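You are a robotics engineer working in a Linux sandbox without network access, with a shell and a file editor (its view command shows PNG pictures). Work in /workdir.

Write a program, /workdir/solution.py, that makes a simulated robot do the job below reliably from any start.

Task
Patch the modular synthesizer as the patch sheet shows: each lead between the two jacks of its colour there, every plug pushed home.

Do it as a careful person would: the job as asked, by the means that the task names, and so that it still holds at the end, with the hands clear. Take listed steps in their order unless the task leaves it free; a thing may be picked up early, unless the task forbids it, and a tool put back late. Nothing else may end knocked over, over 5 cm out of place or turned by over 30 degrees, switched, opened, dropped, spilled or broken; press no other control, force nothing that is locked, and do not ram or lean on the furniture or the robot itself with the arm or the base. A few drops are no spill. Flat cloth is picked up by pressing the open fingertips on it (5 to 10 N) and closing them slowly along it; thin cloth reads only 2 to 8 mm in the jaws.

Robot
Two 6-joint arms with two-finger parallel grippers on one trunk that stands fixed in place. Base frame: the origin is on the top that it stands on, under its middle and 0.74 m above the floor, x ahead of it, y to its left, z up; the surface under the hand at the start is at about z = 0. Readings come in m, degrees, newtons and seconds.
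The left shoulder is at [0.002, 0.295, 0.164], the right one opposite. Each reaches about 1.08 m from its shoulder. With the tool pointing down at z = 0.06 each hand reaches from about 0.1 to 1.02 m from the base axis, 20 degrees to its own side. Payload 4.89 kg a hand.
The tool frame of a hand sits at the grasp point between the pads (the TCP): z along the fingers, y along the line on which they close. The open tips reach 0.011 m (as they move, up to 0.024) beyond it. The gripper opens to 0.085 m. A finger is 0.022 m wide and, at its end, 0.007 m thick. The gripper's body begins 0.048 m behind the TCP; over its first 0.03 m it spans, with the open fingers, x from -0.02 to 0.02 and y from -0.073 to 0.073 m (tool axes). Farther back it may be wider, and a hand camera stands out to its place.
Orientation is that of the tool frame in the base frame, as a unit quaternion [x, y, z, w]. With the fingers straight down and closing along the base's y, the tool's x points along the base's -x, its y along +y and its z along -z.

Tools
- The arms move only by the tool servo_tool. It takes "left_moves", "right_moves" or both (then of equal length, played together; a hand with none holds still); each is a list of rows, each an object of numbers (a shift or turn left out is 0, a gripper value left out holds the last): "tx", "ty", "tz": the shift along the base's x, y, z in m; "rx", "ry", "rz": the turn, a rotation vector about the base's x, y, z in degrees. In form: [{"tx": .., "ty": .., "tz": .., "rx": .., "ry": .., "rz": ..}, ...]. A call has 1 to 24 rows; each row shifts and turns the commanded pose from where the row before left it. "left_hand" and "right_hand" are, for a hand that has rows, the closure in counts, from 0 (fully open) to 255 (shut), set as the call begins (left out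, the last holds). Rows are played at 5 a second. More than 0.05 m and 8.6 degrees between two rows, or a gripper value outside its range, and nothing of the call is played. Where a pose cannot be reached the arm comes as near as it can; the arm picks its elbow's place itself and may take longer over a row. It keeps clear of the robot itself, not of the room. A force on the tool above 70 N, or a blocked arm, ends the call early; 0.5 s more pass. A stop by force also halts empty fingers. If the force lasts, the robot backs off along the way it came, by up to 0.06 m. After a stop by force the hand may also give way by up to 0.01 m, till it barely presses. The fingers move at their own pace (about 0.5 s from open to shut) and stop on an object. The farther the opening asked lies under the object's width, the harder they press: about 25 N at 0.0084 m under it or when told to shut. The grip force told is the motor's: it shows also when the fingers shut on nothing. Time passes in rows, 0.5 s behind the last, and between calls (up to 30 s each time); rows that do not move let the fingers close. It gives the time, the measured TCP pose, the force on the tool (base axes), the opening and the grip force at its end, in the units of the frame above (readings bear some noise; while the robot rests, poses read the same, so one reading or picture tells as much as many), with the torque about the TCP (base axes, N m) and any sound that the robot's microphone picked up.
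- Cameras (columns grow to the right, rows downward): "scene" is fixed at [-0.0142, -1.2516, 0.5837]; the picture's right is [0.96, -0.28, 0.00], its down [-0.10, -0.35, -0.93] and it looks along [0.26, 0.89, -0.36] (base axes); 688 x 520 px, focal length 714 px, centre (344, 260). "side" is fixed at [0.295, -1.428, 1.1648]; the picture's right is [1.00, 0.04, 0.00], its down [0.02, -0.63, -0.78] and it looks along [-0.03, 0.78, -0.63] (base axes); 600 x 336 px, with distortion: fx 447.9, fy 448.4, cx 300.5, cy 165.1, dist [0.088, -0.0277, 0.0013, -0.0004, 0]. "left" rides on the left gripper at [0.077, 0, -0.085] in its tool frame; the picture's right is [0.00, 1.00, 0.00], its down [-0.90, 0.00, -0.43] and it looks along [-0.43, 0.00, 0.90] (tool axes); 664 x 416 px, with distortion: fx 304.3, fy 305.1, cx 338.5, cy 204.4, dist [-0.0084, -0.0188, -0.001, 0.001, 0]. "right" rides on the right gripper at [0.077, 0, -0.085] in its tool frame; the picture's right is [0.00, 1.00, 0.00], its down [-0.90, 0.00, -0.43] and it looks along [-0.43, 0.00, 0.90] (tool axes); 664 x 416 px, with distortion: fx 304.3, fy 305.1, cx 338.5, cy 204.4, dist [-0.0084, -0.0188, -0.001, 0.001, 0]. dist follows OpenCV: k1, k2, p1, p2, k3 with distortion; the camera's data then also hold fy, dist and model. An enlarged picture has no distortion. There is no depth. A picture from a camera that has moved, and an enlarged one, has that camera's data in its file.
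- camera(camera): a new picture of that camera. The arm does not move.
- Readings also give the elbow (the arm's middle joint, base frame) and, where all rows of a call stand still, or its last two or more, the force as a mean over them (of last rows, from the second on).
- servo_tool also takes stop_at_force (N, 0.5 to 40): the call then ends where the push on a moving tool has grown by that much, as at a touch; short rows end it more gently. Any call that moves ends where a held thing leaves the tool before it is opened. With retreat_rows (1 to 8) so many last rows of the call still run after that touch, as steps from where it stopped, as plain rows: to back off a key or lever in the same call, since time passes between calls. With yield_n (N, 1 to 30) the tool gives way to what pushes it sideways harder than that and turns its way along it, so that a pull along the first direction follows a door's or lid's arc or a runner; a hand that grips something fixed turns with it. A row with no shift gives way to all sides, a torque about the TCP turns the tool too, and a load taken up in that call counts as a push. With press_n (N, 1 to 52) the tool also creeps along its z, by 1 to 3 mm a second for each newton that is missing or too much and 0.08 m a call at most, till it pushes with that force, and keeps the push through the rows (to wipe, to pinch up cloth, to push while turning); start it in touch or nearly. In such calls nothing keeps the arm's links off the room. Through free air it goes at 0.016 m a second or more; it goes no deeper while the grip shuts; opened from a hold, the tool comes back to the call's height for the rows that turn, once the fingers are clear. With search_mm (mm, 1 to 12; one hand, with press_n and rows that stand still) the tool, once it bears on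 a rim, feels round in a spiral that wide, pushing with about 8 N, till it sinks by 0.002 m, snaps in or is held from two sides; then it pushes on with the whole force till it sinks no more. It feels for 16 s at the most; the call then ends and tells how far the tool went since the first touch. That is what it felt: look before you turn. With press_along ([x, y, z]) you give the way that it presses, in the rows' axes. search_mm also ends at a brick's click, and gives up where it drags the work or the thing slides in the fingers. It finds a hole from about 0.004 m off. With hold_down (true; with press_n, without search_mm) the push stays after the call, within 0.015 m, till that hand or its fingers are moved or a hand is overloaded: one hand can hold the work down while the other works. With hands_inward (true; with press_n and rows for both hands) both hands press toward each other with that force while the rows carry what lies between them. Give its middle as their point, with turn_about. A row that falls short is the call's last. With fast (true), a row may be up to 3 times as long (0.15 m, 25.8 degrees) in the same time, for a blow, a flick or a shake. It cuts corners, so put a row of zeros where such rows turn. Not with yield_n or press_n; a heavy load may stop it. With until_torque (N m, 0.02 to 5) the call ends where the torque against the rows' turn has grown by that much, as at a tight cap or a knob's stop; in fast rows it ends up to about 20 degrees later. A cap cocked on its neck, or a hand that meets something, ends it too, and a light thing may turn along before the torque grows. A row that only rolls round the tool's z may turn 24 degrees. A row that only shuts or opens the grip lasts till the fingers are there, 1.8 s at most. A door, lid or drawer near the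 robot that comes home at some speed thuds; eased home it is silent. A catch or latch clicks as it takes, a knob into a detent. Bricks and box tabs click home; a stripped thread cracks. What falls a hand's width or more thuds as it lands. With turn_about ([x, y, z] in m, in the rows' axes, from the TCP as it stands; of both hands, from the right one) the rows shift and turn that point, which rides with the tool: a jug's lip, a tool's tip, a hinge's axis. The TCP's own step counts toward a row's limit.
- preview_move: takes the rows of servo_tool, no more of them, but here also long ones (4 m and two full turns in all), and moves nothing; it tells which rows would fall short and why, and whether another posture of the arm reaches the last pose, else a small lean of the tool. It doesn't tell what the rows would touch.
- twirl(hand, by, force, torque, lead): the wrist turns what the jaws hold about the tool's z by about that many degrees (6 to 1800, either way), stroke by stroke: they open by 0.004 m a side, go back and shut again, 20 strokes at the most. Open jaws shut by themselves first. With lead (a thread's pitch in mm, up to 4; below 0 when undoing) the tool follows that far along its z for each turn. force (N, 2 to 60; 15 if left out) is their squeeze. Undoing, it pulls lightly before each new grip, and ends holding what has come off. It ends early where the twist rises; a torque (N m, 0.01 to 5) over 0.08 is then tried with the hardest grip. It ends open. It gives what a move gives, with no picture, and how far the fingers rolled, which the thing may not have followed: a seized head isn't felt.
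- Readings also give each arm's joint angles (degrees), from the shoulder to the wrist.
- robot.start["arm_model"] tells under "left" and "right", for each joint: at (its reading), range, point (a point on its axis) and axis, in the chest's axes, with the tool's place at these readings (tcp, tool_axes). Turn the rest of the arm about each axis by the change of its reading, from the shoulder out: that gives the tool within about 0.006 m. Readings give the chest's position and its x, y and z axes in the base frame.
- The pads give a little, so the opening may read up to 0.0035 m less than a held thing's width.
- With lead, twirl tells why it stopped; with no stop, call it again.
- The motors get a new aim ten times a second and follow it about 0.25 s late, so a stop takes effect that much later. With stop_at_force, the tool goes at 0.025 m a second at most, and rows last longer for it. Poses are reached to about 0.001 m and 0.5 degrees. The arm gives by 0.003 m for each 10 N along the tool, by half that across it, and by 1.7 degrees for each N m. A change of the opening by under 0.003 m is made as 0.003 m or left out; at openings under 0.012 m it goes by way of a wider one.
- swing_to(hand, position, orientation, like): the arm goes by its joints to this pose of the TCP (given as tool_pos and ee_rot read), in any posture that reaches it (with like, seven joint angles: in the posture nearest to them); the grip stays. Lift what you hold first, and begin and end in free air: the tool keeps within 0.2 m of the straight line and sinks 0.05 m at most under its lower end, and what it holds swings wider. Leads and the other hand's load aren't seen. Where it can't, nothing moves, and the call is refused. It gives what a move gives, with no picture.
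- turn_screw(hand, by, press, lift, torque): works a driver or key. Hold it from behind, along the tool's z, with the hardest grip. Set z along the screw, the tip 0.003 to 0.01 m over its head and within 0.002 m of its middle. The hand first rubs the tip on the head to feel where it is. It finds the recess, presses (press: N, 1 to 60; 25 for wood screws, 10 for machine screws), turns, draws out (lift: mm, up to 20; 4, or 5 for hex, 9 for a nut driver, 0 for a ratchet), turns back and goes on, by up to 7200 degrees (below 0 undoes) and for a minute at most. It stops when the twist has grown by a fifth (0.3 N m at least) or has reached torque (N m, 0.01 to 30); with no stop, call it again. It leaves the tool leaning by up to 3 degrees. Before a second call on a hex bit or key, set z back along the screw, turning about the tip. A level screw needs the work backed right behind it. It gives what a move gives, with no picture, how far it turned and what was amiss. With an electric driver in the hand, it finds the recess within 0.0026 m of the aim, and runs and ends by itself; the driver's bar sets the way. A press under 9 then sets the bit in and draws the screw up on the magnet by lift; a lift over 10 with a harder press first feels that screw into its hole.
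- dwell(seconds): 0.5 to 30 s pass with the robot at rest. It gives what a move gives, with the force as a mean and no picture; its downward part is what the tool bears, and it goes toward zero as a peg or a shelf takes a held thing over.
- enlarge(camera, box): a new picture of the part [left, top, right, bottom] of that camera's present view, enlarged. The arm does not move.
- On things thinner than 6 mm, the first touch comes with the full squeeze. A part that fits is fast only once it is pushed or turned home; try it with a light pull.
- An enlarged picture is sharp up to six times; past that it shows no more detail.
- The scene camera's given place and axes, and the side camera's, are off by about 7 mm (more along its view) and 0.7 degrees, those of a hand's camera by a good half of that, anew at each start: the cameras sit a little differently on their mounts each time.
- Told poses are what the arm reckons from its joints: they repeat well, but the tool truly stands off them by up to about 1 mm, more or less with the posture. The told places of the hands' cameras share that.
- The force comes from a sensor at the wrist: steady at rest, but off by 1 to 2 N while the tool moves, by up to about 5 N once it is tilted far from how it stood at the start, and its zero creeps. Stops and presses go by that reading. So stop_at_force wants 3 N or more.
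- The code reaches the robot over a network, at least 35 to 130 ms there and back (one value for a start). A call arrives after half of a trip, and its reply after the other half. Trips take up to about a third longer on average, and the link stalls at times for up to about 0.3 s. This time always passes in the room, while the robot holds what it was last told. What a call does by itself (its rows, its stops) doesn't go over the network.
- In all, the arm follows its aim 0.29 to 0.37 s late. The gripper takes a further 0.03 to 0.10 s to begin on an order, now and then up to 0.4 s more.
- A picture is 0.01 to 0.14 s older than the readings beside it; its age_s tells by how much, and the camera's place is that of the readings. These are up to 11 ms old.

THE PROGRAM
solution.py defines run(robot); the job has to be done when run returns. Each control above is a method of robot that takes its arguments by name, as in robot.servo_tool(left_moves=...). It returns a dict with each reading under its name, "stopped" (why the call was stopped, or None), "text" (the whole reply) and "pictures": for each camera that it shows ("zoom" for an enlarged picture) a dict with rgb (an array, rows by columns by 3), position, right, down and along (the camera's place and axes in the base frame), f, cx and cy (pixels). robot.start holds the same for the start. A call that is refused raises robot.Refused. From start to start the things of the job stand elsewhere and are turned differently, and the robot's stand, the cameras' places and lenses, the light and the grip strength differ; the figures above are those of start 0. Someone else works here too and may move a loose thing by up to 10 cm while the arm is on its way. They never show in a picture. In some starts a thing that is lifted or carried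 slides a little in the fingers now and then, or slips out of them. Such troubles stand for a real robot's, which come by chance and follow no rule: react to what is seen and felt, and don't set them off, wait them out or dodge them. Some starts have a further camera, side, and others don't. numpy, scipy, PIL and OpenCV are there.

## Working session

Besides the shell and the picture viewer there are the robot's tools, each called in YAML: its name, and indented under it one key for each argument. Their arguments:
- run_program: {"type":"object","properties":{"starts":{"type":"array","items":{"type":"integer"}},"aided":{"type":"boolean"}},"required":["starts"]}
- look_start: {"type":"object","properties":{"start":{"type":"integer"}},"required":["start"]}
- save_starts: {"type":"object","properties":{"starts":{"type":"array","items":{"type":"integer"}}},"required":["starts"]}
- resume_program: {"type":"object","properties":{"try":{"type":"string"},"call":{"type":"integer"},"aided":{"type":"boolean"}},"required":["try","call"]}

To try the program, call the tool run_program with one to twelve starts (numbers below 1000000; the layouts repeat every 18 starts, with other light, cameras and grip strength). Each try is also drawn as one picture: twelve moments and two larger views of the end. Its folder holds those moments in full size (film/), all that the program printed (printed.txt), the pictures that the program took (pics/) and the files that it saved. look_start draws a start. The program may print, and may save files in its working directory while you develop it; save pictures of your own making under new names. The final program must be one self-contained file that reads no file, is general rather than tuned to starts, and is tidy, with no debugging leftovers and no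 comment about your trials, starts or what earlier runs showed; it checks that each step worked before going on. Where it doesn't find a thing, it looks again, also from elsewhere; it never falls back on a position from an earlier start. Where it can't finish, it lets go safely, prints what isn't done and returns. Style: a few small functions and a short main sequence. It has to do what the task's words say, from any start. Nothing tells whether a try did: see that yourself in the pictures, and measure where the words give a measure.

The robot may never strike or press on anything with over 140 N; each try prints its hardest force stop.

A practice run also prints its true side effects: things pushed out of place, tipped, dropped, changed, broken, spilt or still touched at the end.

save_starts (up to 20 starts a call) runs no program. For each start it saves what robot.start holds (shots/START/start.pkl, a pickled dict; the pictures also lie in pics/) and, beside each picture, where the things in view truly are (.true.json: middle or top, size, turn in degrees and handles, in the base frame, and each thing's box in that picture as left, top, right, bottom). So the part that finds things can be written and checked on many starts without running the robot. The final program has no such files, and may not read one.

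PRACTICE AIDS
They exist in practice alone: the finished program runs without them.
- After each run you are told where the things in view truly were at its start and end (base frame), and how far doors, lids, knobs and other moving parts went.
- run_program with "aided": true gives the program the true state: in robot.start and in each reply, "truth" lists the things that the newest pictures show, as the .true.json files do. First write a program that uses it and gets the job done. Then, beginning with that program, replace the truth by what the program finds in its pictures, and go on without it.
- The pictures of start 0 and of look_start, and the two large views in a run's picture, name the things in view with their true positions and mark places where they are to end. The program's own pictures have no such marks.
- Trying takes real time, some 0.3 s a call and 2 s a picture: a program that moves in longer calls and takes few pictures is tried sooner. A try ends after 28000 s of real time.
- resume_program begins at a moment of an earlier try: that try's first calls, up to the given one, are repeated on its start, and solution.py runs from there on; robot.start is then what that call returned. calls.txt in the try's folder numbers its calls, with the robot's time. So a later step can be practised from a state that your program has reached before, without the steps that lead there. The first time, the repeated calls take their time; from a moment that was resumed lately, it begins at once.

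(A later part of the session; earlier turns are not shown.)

```bash
cd /workdir && cat src/30_plugs.py src/40_arm.py
```

```text
# ---------------------------------------------------------------- plugs in pictures

# Where a plug has its colour (weight above 0) and where not: mm behind its face, mm aside, weight.
PROBES = np.array([(s, t, 1 / 21) for s in (2, 7, 13, 19, 24) for t in (-3.8, 0, 3.8)]
                  + [(s, 0, 2 / 21) for s in (29, 34, 39)]
                  + [(s, t, -1 / 20) for s in (2, 7, 13, 19, 24) for t in (-7.5, 7.5)]
                  + [(s, t, -1 / 20) for s in (32, 37) for t in (-5.5, 5.5)]
                  + [(s, t, -2 / 20) for s, t in ((-3.5, -3.5), (-3.5, 3.5), (-8, 0))]) * (0.001, 0.001, 1)


def pointing(elevations, step):
    """Directions all round at each of the elevations, about that many degrees apart."""
    return np.array([level(heading) * np.cos(rise) + UP * np.sin(rise) for rise in np.radians(elevations)
                     for heading in np.linspace(0, 2 * np.pi, int(360 * np.cos(rise) / step) + 2)[1:]])


def likeness(views, masks, faces, axes):
    """How much each of these plugs looks like what the masks show, 1 at best."""
    total = 0
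    for view, mask in zip(views, masks):
        aside = unit(np.cross(axes, faces - view.eye))
        points = faces[:, None] - PROBES[:, :1] * axes[:, None] + PROBES[:, 1:2] * aside[:, None]
        total = total + view.sample(points, mask) @ PROBES[:, 2]
    return total / len(views)


def contour(view, plug):
    """Points on the barrel's outline as the view has it, and the way outward at each."""
    face, axis = plug
    sight = face - BARREL / 2 * axis - view.eye
    aside = unit(cross(axis, sight))
    bulge = -np.sign(axis @ sight) * cross(aside, axis)
    points = [(face - s * axis + RADIUS * way, way)
              for s in np.linspace(0.002, BARREL - 0.002, 10) for way in (aside, -aside)]
    points += [(face + RADIUS * (np.sin(a) * aside + np.cos(a) * bulge), axis) for a in np.linspace(-1.1, 1.1, 12)]
    return np.array(points).transpose(1, 0, 2)


def edges(view, mask, plug, reach):
    """For each point of the contour the nearby edge's pixel, the way across it, and whether there is one."""
    points, outward = contour(view, plug)
    pixels, scale = view.project(points), view.scale(plug.face)
    across = unit(view.project(points + 0.001 * outward) - pixels)
    offsets = np.arange(-round(2 * reach * scale) - 4, round(2 * reach * scale) + 5) / 2
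    lines = pixels[:, None] + offsets[:, None] * across[:, None]
    shades = pick(cv2.GaussianBlur(view.rgb.astype(np.float32), (0, 0), 0.8), lines)
    wide = max(2.0, 0.0005 * scale) * across[:, None]
    fall = pick(mask, lines - wide) - pick(mask, lines + wide)
    slope = np.linalg.norm(np.gradient(shades, axis=1), axis=2)
    best = np.clip((slope * (fall > 0.4)).argmax(1), 1, len(offsets) - 2)
    rows = np.arange(len(points))
    close = np.abs(offsets - offsets[best][:, None]) < wide.std() * 2.2
    weights = np.maximum(slope - 0.6 * slope[rows, best][:, None], 0) * close + 1e-9
    found = pixels + across * ((weights @ offsets) / weights.sum(1))[:, None]
    return found, across, fall[rows, best] > 0.4


def refine(views, masks, plug, doubt):
    """The plug set on the edges in the pictures; doubt is how far off its place may be."""
    axes = frame(plug.axis, X if abs(plug.axis[0]) < 0.7 else Y)

    def varied(x):
        return Plug(plug.face + x[:3], unit(plug.axis + axes[:, :2] @ x[3:] * 20))

    def misfit(x):
        parts = [x[:3] / doubt, x[3:] / 0.01]
        for view, (found, across, seen) in zip(views, sightings):
            off = ((view.project(contour(view, varied(x))[0]) - found) * across).sum(1)
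            parts.append(off[seen] / (0.3 + 0.00005 * len(views) ** 2 * view.scale(plug.face) / 2))
        return np.concatenate(parts)

    x = np.zeros(5)
    for reach in (0.0025, 0.0012, 0.0006):
        sightings = [edges(view, mask, varied(x), reach) for view, mask in zip(views, masks)]
        x = least_squares(misfit, x, loss="soft_l1", x_scale=0.001, max_nfev=15).x
    return varied(x)


def find_plugs(views, colour, places, directions, doubt=0.003, least=0.62):
    """The plugs of a colour that lie at any of the places, the likeliest first."""
    masks = [view.mask(colour, places.mean(0)) for view in views]
    thickness = np.min([view.sample(places, cv2.distanceTransform(np.uint8(mask > 0.5), cv2.DIST_L2, 5))
                        / view.scale(places) for view, mask in zip(views, masks)], 0)
    axes = np.repeat(directions, 11, 0)
    ahead = axes * np.tile(np.linspace(0.003, BARREL - 0.003, 11), len(directions))[:, None]
    found = []
    for _ in range(10):
        if thickness.max() < 0.0033:
            break
        seed = places[thickness.argmax()]
        best = likeness(views, masks, seed + ahead, axes).argmax()
        plug = refine(views, masks, Plug(seed + ahead[best], axes[best]), doubt)
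        score = likeness(views, masks, plug.face[None], plug.axis[None])[0]
        thickness[np.linalg.norm(places - seed, axis=1) < 0.009] = 0
        if score > least:
            found.append((score, plug))
            thickness[rod_gaps(places, np.r_[plug.face, plug.face - SLEEVE * plug.axis, 0.01][None])[:, 0] < 0] = 0
    return [plug for _, plug in sorted(found, key=lambda entry: -entry[0])]


def slide_of(view, colour, plug):
    """How far a plug is seen ahead of where it should be along its axis, or None."""
    aside = unit(cross(plug.axis, view.eye - plug.face))
    rim = [plug.face + RADIUS * (np.sin(a) * aside + np.cos(a) * cross(aside, plug.axis))
           for a in np.linspace(-0.9, 0.9, 11)]
    slides = np.arange(-0.012, 0.012, 0.0001)
    shown = view.sample(rim + slides[:, None, None] * plug.axis, view.mask(colour, plug.face)).mean(1)
    fall = np.convolve(shown, np.repeat([-1, 0, 1], [20, 1, 20]) / 20, "valid")
    return slides[20 + fall.argmax()] if fall.max() > 0.3 else None


def pin_tip(view, plug):
    """Where the tip of a plug's pin is seen, near where it should be."""
    aside = unit(cross(plug.axis, view.eye - plug.face))
    near = cross(aside, plug.axis)
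    tip = plug.face + PIN * plug.axis
    shape = [(tip + 0.0009 * (np.sin(a) * aside + np.cos(a) * near), plug.axis) for a in np.linspace(-1, 1, 6)]
    for way in (aside, -aside):
        shape += [(tip - s * plug.axis + 0.00175 * way, way) for s in np.linspace(0.002, 0.009, 12)]
        shape += [(tip - s * plug.axis + (0.0009 + 0.6 * s) * way, unit(way + 0.6 * plug.axis))
                  for s in (0.0001, 0.0005, 0.0009)]
    points, outward = np.array(shape).transpose(1, 0, 2)
    steps = lattice((-0.0025, -0.0018, 0), (0.0025, 0.0012, 0), 0.00005)
    shifts = steps[:, :1] * aside + steps[:, 1:2] * plug.axis
    smooth = cv2.GaussianBlur(view.rgb.astype(np.float32), (0, 0), 1.0)
    inside, outside = (view.sample(points + shifts[:, None] + by * outward, smooth) for by in (-0.00012, 0.00012))
    score = np.sqrt(np.linalg.norm(inside - outside, axis=2)).mean(1)
    return tip + shifts[(score - 0.1 * (steps[:, 1] / 0.001) ** 2).argmax()]


def find_hole(view, place, reach):
    """Where the dark hole of the jack at a place is seen, or None; it may be twice as far off along the view."""
    toward = unit((view.eye - place) * (1, 1, 0))
    grid = Plane(place, cross(toward, UP), toward).grid(0.007 + 2 * reach, 0.007 + 4.5 * reach, 0.0001)
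    radius = np.linalg.norm(Plane(np.zeros(3), X, Y).grid(0.007, 0.007, 0.0001), axis=2)
    shades = np.interp(radius, [0.0019, 0.0023, 0.0026, 0.0029], [0, 1.3, 1.3, 1]).astype(np.float32)
    fit = cv2.matchTemplate(view.sample(grid, view.grey), shades, cv2.TM_CCOEFF_NORMED)
    _, score, _, (column, row) = cv2.minMaxLoc(fit)
    return grid[row + 35, column + 35] if score > 0.6 else None


def clutter(view, plug):
    """The share of the desk beside a plug, where the fingers go, that is covered by leads."""
    spots = [plug.face - s * plug.axis + t * unit(cross(UP, plug.axis))
             for s in np.arange(0.002, 0.03, 0.002) for t in np.r_[-0.02:-0.007:0.002, 0.008:0.021:0.002]]
    return sum(view.sample(np.array(spots), view.mask(colour, plug.face)).mean() for colour in HUES)


# ---------------------------------------------------------------- an arm

def counts(opening):
    return int(round(np.clip(253 - opening * 2850, 0, 255))) if opening > 0 else 255


def arm_rods(side, joints, opening):
    """An arm with its hand as rods."""
    (place, axes), rods = forward(side, joints)
    hand = hand_balls(opening)
    centres = place + hand[:, :3] @ axes.T
    fingers = [*(place - 0.02 * axes[:, 2]), *(place + 0.02 * axes[:, 2]), opening / 2 + 0.014]
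    return np.vstack([rods, np.column_stack([centres, centres, hand[:, 3]]), fingers])


def play(rows, **options):
    """One call with rows for one arm or both; returns why it was stopped, or None."""
    for arm, moves in rows.items():
        options[arm.name + "_moves"] = [dict(zip(("tx", "ty", "tz", "rx", "ry", "rz"), map(float, row)))
                                        for row in moves]
    try:
        reply = arm.robot.servo_tool(**options)
    except arm.robot.Refused as refusal:
        raise Trouble(f"a move was refused ({refusal})")
    for each in (arm, arm.other):
        each.read(reply)
    arm.sounds += [line for line in reply["text"].splitlines() if line.startswith("heard")]
    return reply["stopped"]


def glide(paths, pace=1.0, **options):
    """Takes each arm through its poses, all together and with a soft start and stop."""
    paths = {arm: [arm.pose, *poses] for arm, poses in paths.items()}
    legs = np.max([[length(np.divide(span(a, b), (0.048, 8.4))) for a, b in zip(poses, poses[1:])]
                   for poses in paths.values()], 0)
    marks = np.r_[0, np.cumsum(legs * 1.6 / pace + 1e-6)]
    calls = int(marks[-1] / 23) + 1
    for call in range(calls):
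        eased = (1 - np.cos(np.linspace(0, np.pi, int(marks[-1] / calls) + 3))) / 2
        stages = np.interp((call + eased) / calls * marks[-1], marks, np.arange(len(marks))).clip(0, len(legs) - 1e-9)
        rows = {}
        for arm, poses in paths.items():
            way = [part_way(poses[int(stage)], poses[int(stage) + 1], stage % 1) for stage in stages]
            rows[arm] = [change(a, b) for a, b in zip(way, way[1:])]
        stopped = play(rows, **options)
        if stopped:
            raise Trouble(f"a move was stopped ({stopped})")
    for arm, poses in paths.items():
        distance, degrees = span(arm.pose, poses[-1])
        if distance > 0.01 or degrees > 3:
            raise Trouble(f"the {arm.name} arm fell short")


class Arm:
    """One arm with its hand and camera; held is the pose in the hand of a plug that is fit to be set in."""

    def __init__(self, robot, side, room):
        self.robot, self.side, self.room = robot, side, room
        self.name = "left" if side > 0 else "right"
        self.mount, self.white = np.zeros(6), np.zeros(2)
        self.other = self.held = None
        self.gripping, self.sounds = False, []
        self.read(robot.start)

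    def read(self, reply):
        self.pose = (np.array(reply[self.name + "_tool_pos"]),
                     Rotation.from_quat(reply[self.name + "_ee_rot"]).as_matrix())
        self.joints = np.delete(reply[self.name + "_joint angles"], 2)
        self.opening = reply[self.name + "_grip_width"]
        self.force = np.array(reply[self.name + "_ft_force"])
        self.rods = arm_rods(self.side, self.joints, round(self.opening, 2))
        if not self.holds:
            self.gripping, self.held = False, None

    @property
    def holds(self):
        return self.gripping and self.opening > 0.002

    def heard(self, sound):
        """Whether there was such a sound while this arm moved, since it was last asked."""
        count = len(self.sounds)
        self.sounds = [line for line in self.sounds if sound not in line]
        return len(self.sounds) < count

    # --- what is free

    def gap(self, joints, opening, travelling=False, but=None, other=None):
        """The least room, beyond the margins, between the arm in this posture and anything else."""
        room = self.room
        (place, axes), rods = forward(self.side, joints)
        tips = place + finger_points(opening) @ axes.T
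        hand = hand_balls(opening)
        hand = np.column_stack([place + hand[:, :3] @ axes.T, hand[:, 3]])
        links = link_balls(rods[3:]) + (0, 0, 0, 0.012)
        balls = np.vstack([hand, links])
        solids = room.hard + (room.soft if travelling else [])
        fixed = np.vstack([room.rods, room.plug_rods(but)])
        robot = np.vstack([self.other.rods if other is None else other, room.MAST, rods[:2]])
        return min(solid_gap(tips, 0, solids), solid_gap(balls[:, :3], balls[:, 3], solids + room.clutter),
                   rod_gaps(tips, fixed).min(), rod_gaps(tips[::7], robot).min() - 0.02,
                   (rod_gaps(hand[:, :3], fixed).min(1) - hand[:, 3]).min(),
                   (rod_gaps(balls[:, :3], robot).min(1) - balls[:, 3]).min() - 0.015,
                   (rod_gaps(hand[:, :3], rods[2:5]).min(1) - hand[:, 3]).min() - 0.01,
                   (rod_gaps(links[:, :3], rods[2:3]).min(1) - links[:, 3]).reshape(7, -1)[:, 3:].min())

    def posture(self, pose, opening, travelling=False, **which):
        """The joints for a pose that is in reach and free, or None."""
        joints = inverse(self.side, pose)
        margin = 0.008 if travelling else 0.0
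        return joints if joints is not None and self.gap(joints, opening, travelling, **which) > margin else None

    def can_follow(self, poses, opening, **which):
        """Whether the arm gets from each of the poses to the next in a straight line."""
        last = inverse(self.side, poses[0])
        for start, end in zip(poses, poses[1:]):
            for share in np.linspace(0, 1, int(length(np.divide(span(start, end), (0.012, 6)))) + 2)[1:]:
                joints = self.posture(part_way(start, end, share), opening, **which)
                if joints is None or last is None or np.abs(joints - last).max() > 40:
                    return False
                last = joints
        return True

    def route(self, goal, opening):
        """Postures that lead through free air to the goal, or None."""
        def steps(a, b):
            return np.linspace(a, b, int(np.abs(b - a).max() / 3) + 2)[1:]

        def free(a, b):
            least = min(0.005, self.gap(a, opening, True) - 0.003)
            return all(self.gap(joints, opening, True) > least for joints in steps(a, b))

        def raised(joints, by):
            higher = inverse(self.side, shifted(forward(self.side, joints)[0], by * UP))
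            return joints if higher is None else higher

        start = self.joints
        random = np.random.default_rng(0)
        ways = [[]] + [[raised(start, by), raised(goal, by)] for by in (0.05, 0.12, 0.2)]
        ways += [[raised(start, 0.05), via, raised(goal, 0.05)] for via in
                 np.clip(random.normal((start + goal + PARKED) / 3, 22, (80, 6)), *JOINT_RANGE.T)]
        for way in ways:
            legs = list(zip([start] + way, way + [goal]))
            if all(free(a, b) for a, b in legs):
                return [joints for a, b in legs for joints in steps(a, b)]
        return None

    # --- moving

    def go(self, *poses, pace=0.5):
        for pose in poses:
            glide({self: [pose]}, pace)

    def creep(self, pose, force):
        """Goes slowly toward a pose; returns whether that force stopped it."""
        count = min(int(span(self.pose, pose)[0] / 0.0012) + 1, 24)
        return bool(play({self: [change(self.pose, pose) / count] * count}, stop_at_force=force))

    def open(self, opening):
        self.gripping, self.held = False, None
        play({self: np.zeros((2, 6))}, **{self.name + "_hand": counts(opening)})

    def grip(self):
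        self.open(0.0)
        self.gripping = True

    def travel(self, goal, opening=0.0):
        """Goes by the joints through free air to a posture; an empty hand gets that opening there."""
        if goal is None:
            raise Trouble(f"the {self.name} arm has no free posture")
        if np.abs(goal - self.joints).max() > 0.5:
            way = self.route(goal, round(self.opening, 2))
            if way is None:
                raise Trouble(f"the {self.name} arm finds no free way")
            glide({self: [forward(self.side, joints)[0] for joints in way]}, 0.7 if self.holds else 1.0)
        if not self.holds and abs(self.opening - opening) > 0.004:
            self.open(opening)

    def park(self):
        self.travel(PARKED)

    def lift(self, height):
        """Goes straight up, as near to that height as the arm can."""
        for rise in np.arange(height - self.pose[0][2], 0.005, -0.02):
            if self.can_follow([shifted(self.pose, min(rise, 0.04) * UP), shifted(self.pose, rise * UP)], 0.012):
                return self.go(shifted(self.pose, rise * UP), pace=0.7)

    def leave(self):
        """Draws the open hand back and rises with its fingers down, so that any cord slides off them; then parks."""
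        if self.pose[0][2] < 0.28:
            if self.opening < 0.015:
                self.open(0.018)
            back, upright = drawn_back(self.pose, 0.05), frame(-UP, self.pose[1][:, 1])
            ways = ([back, (np.r_[drawn_back(back, by)[0][:2], high], upright)]
                    for high in (0.35, 0.3) for by in (0.1, 0.05, 0.0, -0.05, -0.1))
            glide({self: next((way for way in ways if self.can_follow(way, 0.018)), [back])}, 0.4)
            self.lift(0.3)
        self.park()

    # --- looking

    def viewpoint(self, eye, target, heading=None):
        """The nearest free posture that sets the camera at eye with the target clear of the fingers."""
        postures = []
        for towards in [heading] if heading is not None else np.radians(np.arange(0, 360, 30)):
            axes = frame(target - eye, level(towards + np.pi / 2)) @ frame(SIGHT, Y).T
            postures.append(self.posture((eye - axes @ EYE, axes), 0.0, travelling=True))
        postures = [joints for joints in postures if joints is not None]
        return min(postures, key=lambda joints: np.abs(joints - self.joints).max(), default=None)

    def view(self, around=None):
        """A new picture, enlarged on the given points if there are any."""
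        if around is None:
            return View(self.robot.camera(camera=self.name)["pictures"][self.name], self.mount, self.white)
        place, axes = self.pose
        whole = self.robot.start["pictures"][self.name]
        size = np.array(whole["rgb"].shape[1::-1])
        along = axes @ unit([-0.43, 0, 0.9026])
        here = View({**whole, "position": place + axes @ EYE, "right": axes[:, 1],
                     "down": cross(along, axes[:, 1]), "along": along}, self.mount, self.white)
        pixels = here.project(np.reshape(around, (-1, 3))).clip(0, size)
        half = size * np.clip((np.ptp(pixels, axis=0) / size).max(), 1 / 6, 1) / 2
        middle = np.clip((pixels.min(0) + pixels.max(0)) / 2, half, size - half)
        box = [int(round(edge)) for edge in np.r_[middle - half, middle + half]]
        return View(self.robot.enlarge(camera=self.name, box=box)["pictures"]["zoom"], self.mount, self.white)

    def look(self, eye, target, around=None, heading=None):
        """A picture of the target from eye, with the other arm parked; None if the camera cannot get there."""
        self.other.park()
        joints = self.viewpoint(np.asarray(eye, float), np.asarray(target, float), heading)
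        if joints is None:
            return None
        self.travel(joints)
        return self.view(around)
```

```bash
cd /workdir && cat src/50_survey.py src/60_work.py | head -330
```

```text
# ---------------------------------------------------------------- the survey

def outline(plane, half):
    return plane.at(np.array([(-1, -1), (1, -1), (1, 1), (-1, 1)]) * half)


def wake(robot):
    """The two arms, raised and drawn back."""
    room = Room()
    arms = [Arm(robot, side, room) for side in (1, -1)]
    arms[0].other, arms[1].other = arms[::-1]
    for arm in arms:
        place, axes = arm.pose
        above = np.r_[place[:2], max(place[2], 0.42)]
        arm.go((above, axes), (np.r_[min(place[0], 0.42), above[1:]], axes), pace=1.0)
    return arms, room


def locate_panel(arms):
    for arm, (x, y) in itertools.product(arms, ((0.3, 0.0), (0.3, 0.12), (0.3, -0.12), (0.38, 0.0))):
        view = arm.look((x, y, 0.48), (x, y, 0), heading=0.0)
        score, panel = find_panel(view) if view else (0, None)
        if score > 0.6:
            return panel
    raise Trouble("the synthesizer is not in sight")


def sheet_sightings(arms, panel):
    """The sheet's plane and the arm that sees it, from one place after another."""
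    heading = heading_of(panel)
    wide = sheet_plane(panel.at((0, 0.23)) + (SHEET_HEIGHT - PANEL_HEIGHT) * UP, heading)
    for arm, u in itertools.product(arms, (0.0, -0.1, 0.1)):
        view = arm.look(panel.at((u, -0.06)) + 0.35 * UP, wide.middle, outline(wide, (0.28, 0.12)), heading)
        score, sheet = find_sheet(view, panel) if view else (0, None)
        if score > 0.6:
            yield sheet, arm
    raise Trouble("the patch sheet cannot be read")


def calibrate(arms, room):
    """Looks at the jacks from several sides, and so finds the panel and the cameras' mounts exactly."""
    panel, sightings = room.panel, []
    target = panel.at((0, -0.022))
    for arm in arms:
        hues = []
        for u, v, high, heading in ((0, 0, 0.2, 0), (0.03, -0.03, 0.23, 75), (0.12, -0.08, 0.2, 35),
                                    (0, -0.13, 0.14, 0), (-0.17, -0.16, 0.135, -50), (-0.12, -0.08, 0.2, -35),
                                    (-0.03, -0.03, 0.23, -75), (0.06, 0, 0.28, 40), (-0.06, 0, 0.28, -40),
                                    (0, -0.05, 0.3, 0)):
            view = len(hues) < 6 and arm.look(panel.at((u * arm.side, v)) + high * UP, target,
                                              outline(panel.moved(target), (0.15, 0.035)),
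                                              heading_of(panel) + np.radians(heading * arm.side))
            if view:
                seen = match_panel(view, [panel], 0.33, 0.15, 0.001)[1]
                rings = find_rings(view, seen)
                if len(rings[0]) >= 8:
                    sightings.append((arm.side, view, rings))
                    hues.append(print_hue(view, seen))
        if len(hues) < 3:
            raise Trouble(f"the {arm.name} camera does not see the jacks")
        arm.white = np.median(hues, 0)
    room.panel, mounts = adjust(panel, sightings)
    for arm in arms:
        arm.mount = mounts[arm.side]


def survey(arms, room):
    """Finds the panel and the sheet; returns each lead's colour with its left and right jack."""
    room.panel = locate_panel(arms)
    room.build()
    room.sheet, _ = next(sheet_sightings(arms, room.panel))
    room.build()
    calibrate(arms, room)
    for room.sheet, arm in sheet_sightings(arms[::-1], room.panel):
        room.build()
        view = arm.view(outline(room.sheet, (0.165, 0.08)))
        patch = read_sheet(view, match_panel(view, [room.sheet], 0.33, 0.15, 0.001)[1])
        if patch:
            return {colour: sorted(jacks, key=lambda jack: JACKS[jack, 0]) for colour, jacks in patch.items()}


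# ---------------------------------------------------------------- a lead from the desk

def desk_views(arms, room):
    """Pictures of one part of the desk after another, each with its arm and the places that it shows."""
    yield from list(room.desk_views)
    room.desk_views.clear()
    parts = [(0.17, 0.24), (0.44, 0.28), (0.17, -0.22), (0.44, -0.26), (0.2, 0.0), (0.3, 0.5), (0.3, -0.45)]
    for x_off, (x, u) in itertools.product((0.0, 0.07), parts):
        target = np.array([x + x_off, room.panel.middle[1] - u, RADIUS])
        places = lattice(target - (0.17, 0.22, 0), target + (0.17, 0.22, 0), 0.0015)
        for arm in sorted(arms, key=lambda arm: -arm.side * target[1]):
            view = arm.look((0.6 * target[0] + 0.12, target[1], 0.42), target, corners(places), 0.0)
            if view:
                room.desk_views.append((view, arm, places[~room.hides(view.eye, places)]))
                yield room.desk_views[-1]
                break


def rough_places(arms, room, colour):
    """Places that look like a plug of this colour, each with the arm that saw it."""
    for view, arm, places in desk_views(arms, room):
        for plug in find_plugs([view], colour, places, pointing([0], 10), 0.0002, 0.5)[:3]:
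            yield plug.face - BARREL / 2 * plug.axis, arm


def lying_plugs(arm, colour, near):
    """The plugs of this colour around a place, seen from three sides.

    The freest comes first; of two, the one that will leave the cord's bend away from this hand.
    """
    places = lattice((*(near[:2] - 0.06), 0.0055), (*(near[:2] + 0.06), 0.095), 0.0025)
    views = []
    for heading in np.radians([180, 60, -60, 120, -120, 0, 150, -150]):
        view = len(views) < 3 and arm.look(near + 0.08 * level(heading) + 0.29 * UP, near,
                                           corners(places[places[:, 2] < 0.04]))
        views += [view] if view else []
    plugs = find_plugs(views, colour, places, pointing([-45, -30, -15, 0, 15, 30, 45], 12)) if len(views) > 1 else []
    return sorted(plugs, key=lambda plug: (round(min(clutter(view, plug) for view in views) / 0.04),
                                           arm.side * sum(cross(plug.axis, p.face - plug.face)[2] for p in plugs)))


def from_above(plug, lean, way):
    """Poses that lead down to a lying plug and end across its barrel, just above what it lies on."""
    closing = unit(cross(plug.axis, UP))
    axes = frame(turn(closing, lean) @ cross(plug.axis, closing), way * closing)
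    lowest = max((np.array([-PAD_HALF, 0, PAD_TIP]), np.array([PAD_HALF, 0, PAD_TIP])),
                 key=lambda corner: -(axes @ corner)[2]) if lean else PAD_TIP * UP
    grasp = plug.face - 0.015 * plug.axis - (0.0035 + 0.00004 * abs(lean)) * UP - axes @ lowest, axes
    return [shifted(drawn_back(grasp, 0.04), 0.14 * UP), drawn_back(grasp, 0.04), grasp]


def plan_pick(arms, plugs):
    """An arm, a plug, poses and an opening that will do, if possible with the cord away from the camera."""
    for way, lean, plug, opening in itertools.product((1, -1), (0, 15, -15, 30, -30), plugs, (0.024, 0.018)):
        poses = from_above(plug, lean, way)
        for arm in sorted(arms, key=lambda arm: -arm.side * plug.face[1]):
            if arm.can_follow(poses + [shifted(poses[-1], 0.2 * UP)], opening, other=arm_rods(-arm.side, PARKED, 0.0)):
                return arm, plug, poses, opening
    return None


def still_there(arm, colour, plug):
    """Whether the plug is seen where it lay, or else is hidden from here."""
    middle = plug.face - BARREL / 2 * plug.axis
    places = lattice(middle - (0.012, 0.012, 0), middle + (0.012, 0.012, 0), 0.001)
    view = arm.view(corners(places) * 2.5 - 1.5 * middle)
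    again = find_plugs([view], colour, places, plug.axis[None], np.array([0.003, 0.003, 0.0001]), 0.5)
    sight = np.linspace(view.eye, [plug.face + 0.004 * UP, middle + 0.004 * UP], 40).reshape(-1, 3)
    return solid_gap(sight, 0.005, arm.room.hard) < 0 or any(length(p.face - plug.face) < 0.006 for p in again)


def pick_up(arms, room, colour):
    """Finds the lead and lifts it by one of its plugs."""
    plans = (plan_pick(arms, lying_plugs(arm, colour, near)) for near, arm in rough_places(arms, room, colour))
    plan = next(filter(None, plans), None)
    if plan is None:
        raise Trouble(f"no {colour} plug is seen where it can be taken")
    arm, plug, (above, near, grasp), opening = plan
    arm.other.park()
    arm.travel(inverse(arm.side, above), opening)
    arm.go(near, pace=0.7)
    if not still_there(arm, colour, plug):
        raise Trouble(f"the {colour} plug no longer lies where it did")
    arm.go(drawn_back(grasp, 0.014))
    arm.creep(grasp, 7)
    arm.grip()
    if not 0.006 < arm.opening < 0.0135:
        arm.open(opening)
        raise Trouble(f"the {colour} plug was not caught")


# ---------------------------------------------------------------- from hand to hand

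HIGH, HANG, LOW = 0.44, 0.225, 0.16


def outward(arm, degrees=50):
    """The heading toward the arm's own side, that many degrees round from straight ahead."""
    return np.radians(degrees) * arm.side


def station(room, height):
    """Where leads are handed over: between the arms, in front of the synthesizer."""
    x, y, _ = room.panel.middle
    return np.array([np.clip(x - 0.1, 0.2, 0.25), 0.3 * y, height])


def station_pose(arm, height, aside):
    return holding(arm.held or BY_BARREL, station(arm.room, height) + aside * arm.side * Y, outward(arm))


def check_hold(arm, colour, least=-0.005, most=0.008):
    """Sees how far the plug has slid between the fingers; returns whether it can be set in as it is."""
    held, arm.held = arm.held, None
    if held and 0.009 < arm.opening < 0.013:
        plug = in_room(arm.pose, held)
        slide = slide_of(arm.view([plug.face + 0.018 * plug.axis, plug.face - 0.03 * plug.axis]), colour, plug)
        if slide is not None and least < (held.face - BY_BARREL.face) @ SLANT + slide < most:
            arm.held = Plug(held.face + slide * held.axis, held.axis)
    return arm.held is not None


def hanging_plug(arm, colour, near, reach, distance, turns):
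    """The plug that hangs within reach of a place, seen from that distance and those sides; or None."""
    places = lattice(near - reach, near + reach + (0, 0, 0.02), 0.003)
    opening, views = min(2 * reach, 0.08), []
    for degrees in turns:
        heading = outward(arm, degrees)
        joints = arm.posture(holding(BY_BARREL, near + distance * level(heading), heading), opening, True)
        if joints is not None and len(views) < 2:
            arm.travel(joints, opening)
            views.append(arm.view([near - (reach + 0.005) * UP, near + (reach + 0.035) * UP]))
    plugs = find_plugs(views, colour, places, pointing([-90, -80, -68, -55], 12)) if len(views) == 2 else []
    return plugs[0] if plugs else None


def find_hanging(arm, colour):
    for rise in (0.0, -0.04, 0.06, 0.0):
        near = station(arm.room, HIGH - HANG + rise) - 0.01 * X
        plug = hanging_plug(arm, colour, near, 0.09, 0.13, (30, 65, 45, 80, 15))
        if plug:
            return plug
    raise Trouble(f"the {colour} plug is not seen hanging")


def catch(arm, colour, plug, degrees):
    """Closes the hand on a hanging plug, coming from that side; returns whether it sits well."""
    heading = outward(arm, degrees)
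    plug = hanging_plug(arm, colour, plug.face, 0.02, 0.05, degrees + np.array([22, -20, 10, -35, 0, 35]))
    grasp = plug and holding(BY_BARREL, plug.face, heading, plug.axis)
    if not plug or not arm.can_follow([arm.pose, shifted(grasp, 0.04 * level(heading)), grasp], 0.04):
        return False
    arm.go(shifted(grasp, 0.04 * level(heading)), grasp, pace=0.4)
    taken = in_hand(arm.pose, plug)
    arm.grip()
    arm.held = Plug(taken.face * (1, 0, 1), unit(taken.axis * (1, 0, 1)))
    if not check_hold(arm, colour, -0.002, 0.003):
        arm.open(0.04)
        arm.go(shifted(grasp, 0.06 * level(heading)), pace=0.3)
    return arm.holds


def take_hanging(arm, colour):
    """Takes the hanging plug; where the bend of its cord is in the hand's way, from another side."""
    sides = [50, 30, 95, 10, 70, 120]
    for _ in range(3):
        plug = find_hanging(arm, colour)
        sides = [degrees for degrees in sides
                 if arm.posture(holding(BY_BARREL, plug.face, outward(arm, degrees), plug.axis), 0.05) is not None]
        if not sides:
            break
        if catch(arm, colour, plug, sides[0]):
            return
        sides.sort(key=lambda degrees, tried=sides[0]: (degrees == tried, abs(degrees - tried) < 35))
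    raise Trouble(f"the hanging {colour} plug was not caught well")


def both_free(paths):
    """Whether the two arms can go through their poses together."""
    legs = {arm: list(zip([arm.pose] + poses, poses)) for arm, poses in paths.items()}
    for leg, share in itertools.product(range(min(map(len, legs.values()))), np.linspace(1, 0.1, 10)):
        joints = {arm: inverse(arm.side, part_way(*legs[arm][leg], share)) for arm in paths}
        if any(posture is None for posture in joints.values()) or any(
                arm.gap(joints[arm], 0.012, other=arm_rods(-arm.side, joints[arm.other], 0.012)) < 0 for arm in paths):
            return False
    return True


def pass_on(giver):
    """Lets the plug in this hand hang from the other hand."""
    keeper, middle = giver.other, HIGH - HANG / 2
    paths = {keeper: [station_pose(keeper, middle, 0.06), station_pose(keeper, HIGH, 0.04)],
             giver: [station_pose(giver, middle, 0.06), station_pose(giver, HIGH - 0.2, 0.04)]}
    if not both_free(paths):
        raise Trouble("the two arms have no free way")
    glide(paths, 0.6)
    giver.open(0.04)
    giver.go(shifted(giver.pose, 0.12 * level(outward(giver))))


def hand_over(arms, colour):
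    """Lets a plug hang that is not yet held pin down, and takes it so."""
    if all(arm.holds for arm in arms):
        for arm in arms:
            arm.lift(LOW + 0.03)
        pass_on(next(arm for arm in arms if not arm.held))
    holder = next(arm for arm in arms if arm.holds)
    holder.lift(HIGH + 0.01)
    holder.travel(holder.posture(station_pose(holder, HIGH, 0.04), 0.012))
    take_hanging(holder.other, colour)
    check_hold(holder, colour)


# ---------------------------------------------------------------- into the jacks

HOVER, BEHIND = 0.11, 0.007


def has_room(arm, jack, heading, held, **which):
    """Whether the hand can set a plug into this jack from that heading, push it home and leave."""
    place = arm.room.jack(jack)
    hover, set_in = (holding(held, place + rise * UP, heading) for rise in (HOVER, 0.003))
    behind = holding(held, place - BEHIND * level(heading) + PIN * UP, heading)
    over, home = (holding(BY_SHOULDER, place + rise * UP, heading) for rise in (0.007, 0.0))
    return (arm.can_follow([set_in, behind, hover], 0.011, but=jack, **which)
            and arm.can_follow([set_in, over, home, drawn_back(home, 0.06)], 0.018, but=jack, **which))


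def headings(arm, jack, held=BY_BARREL, **which):
    """The headings that leave the hand room at this jack, the best first."""
    tried = (outward(arm, degrees) for degrees in (135, 150, 120, 165, 105, 180, 90, 195, 75, 210, 60, 225, 45))
    return (heading for heading in tried if has_room(arm, jack, heading, held, **which))


def can_serve(arm, jack):
    return next(headings(arm, jack, other=arm_rods(-arm.side, PARKED, 0.0)), None) is not None


def waiting_poses(arm, jack):
    """Where a hand may hold one plug of a lead while the other hand works at this jack."""
    place = np.r_[arm.room.jack(jack)[:2], LOW]
    for degrees, aside, ahead in itertools.product((75, 50, 100, 125, 30), (0.13, 0.16, 0.09), (0.09, 0.11, 0.05)):
        pose = holding(arm.held or BY_BARREL, place - ahead * X + aside * arm.side * Y, outward(arm, degrees))
        joints = inverse(arm.side, pose)
        if joints is not None:
            yield pose, arm_rods(arm.side, joints, 0.012)
```

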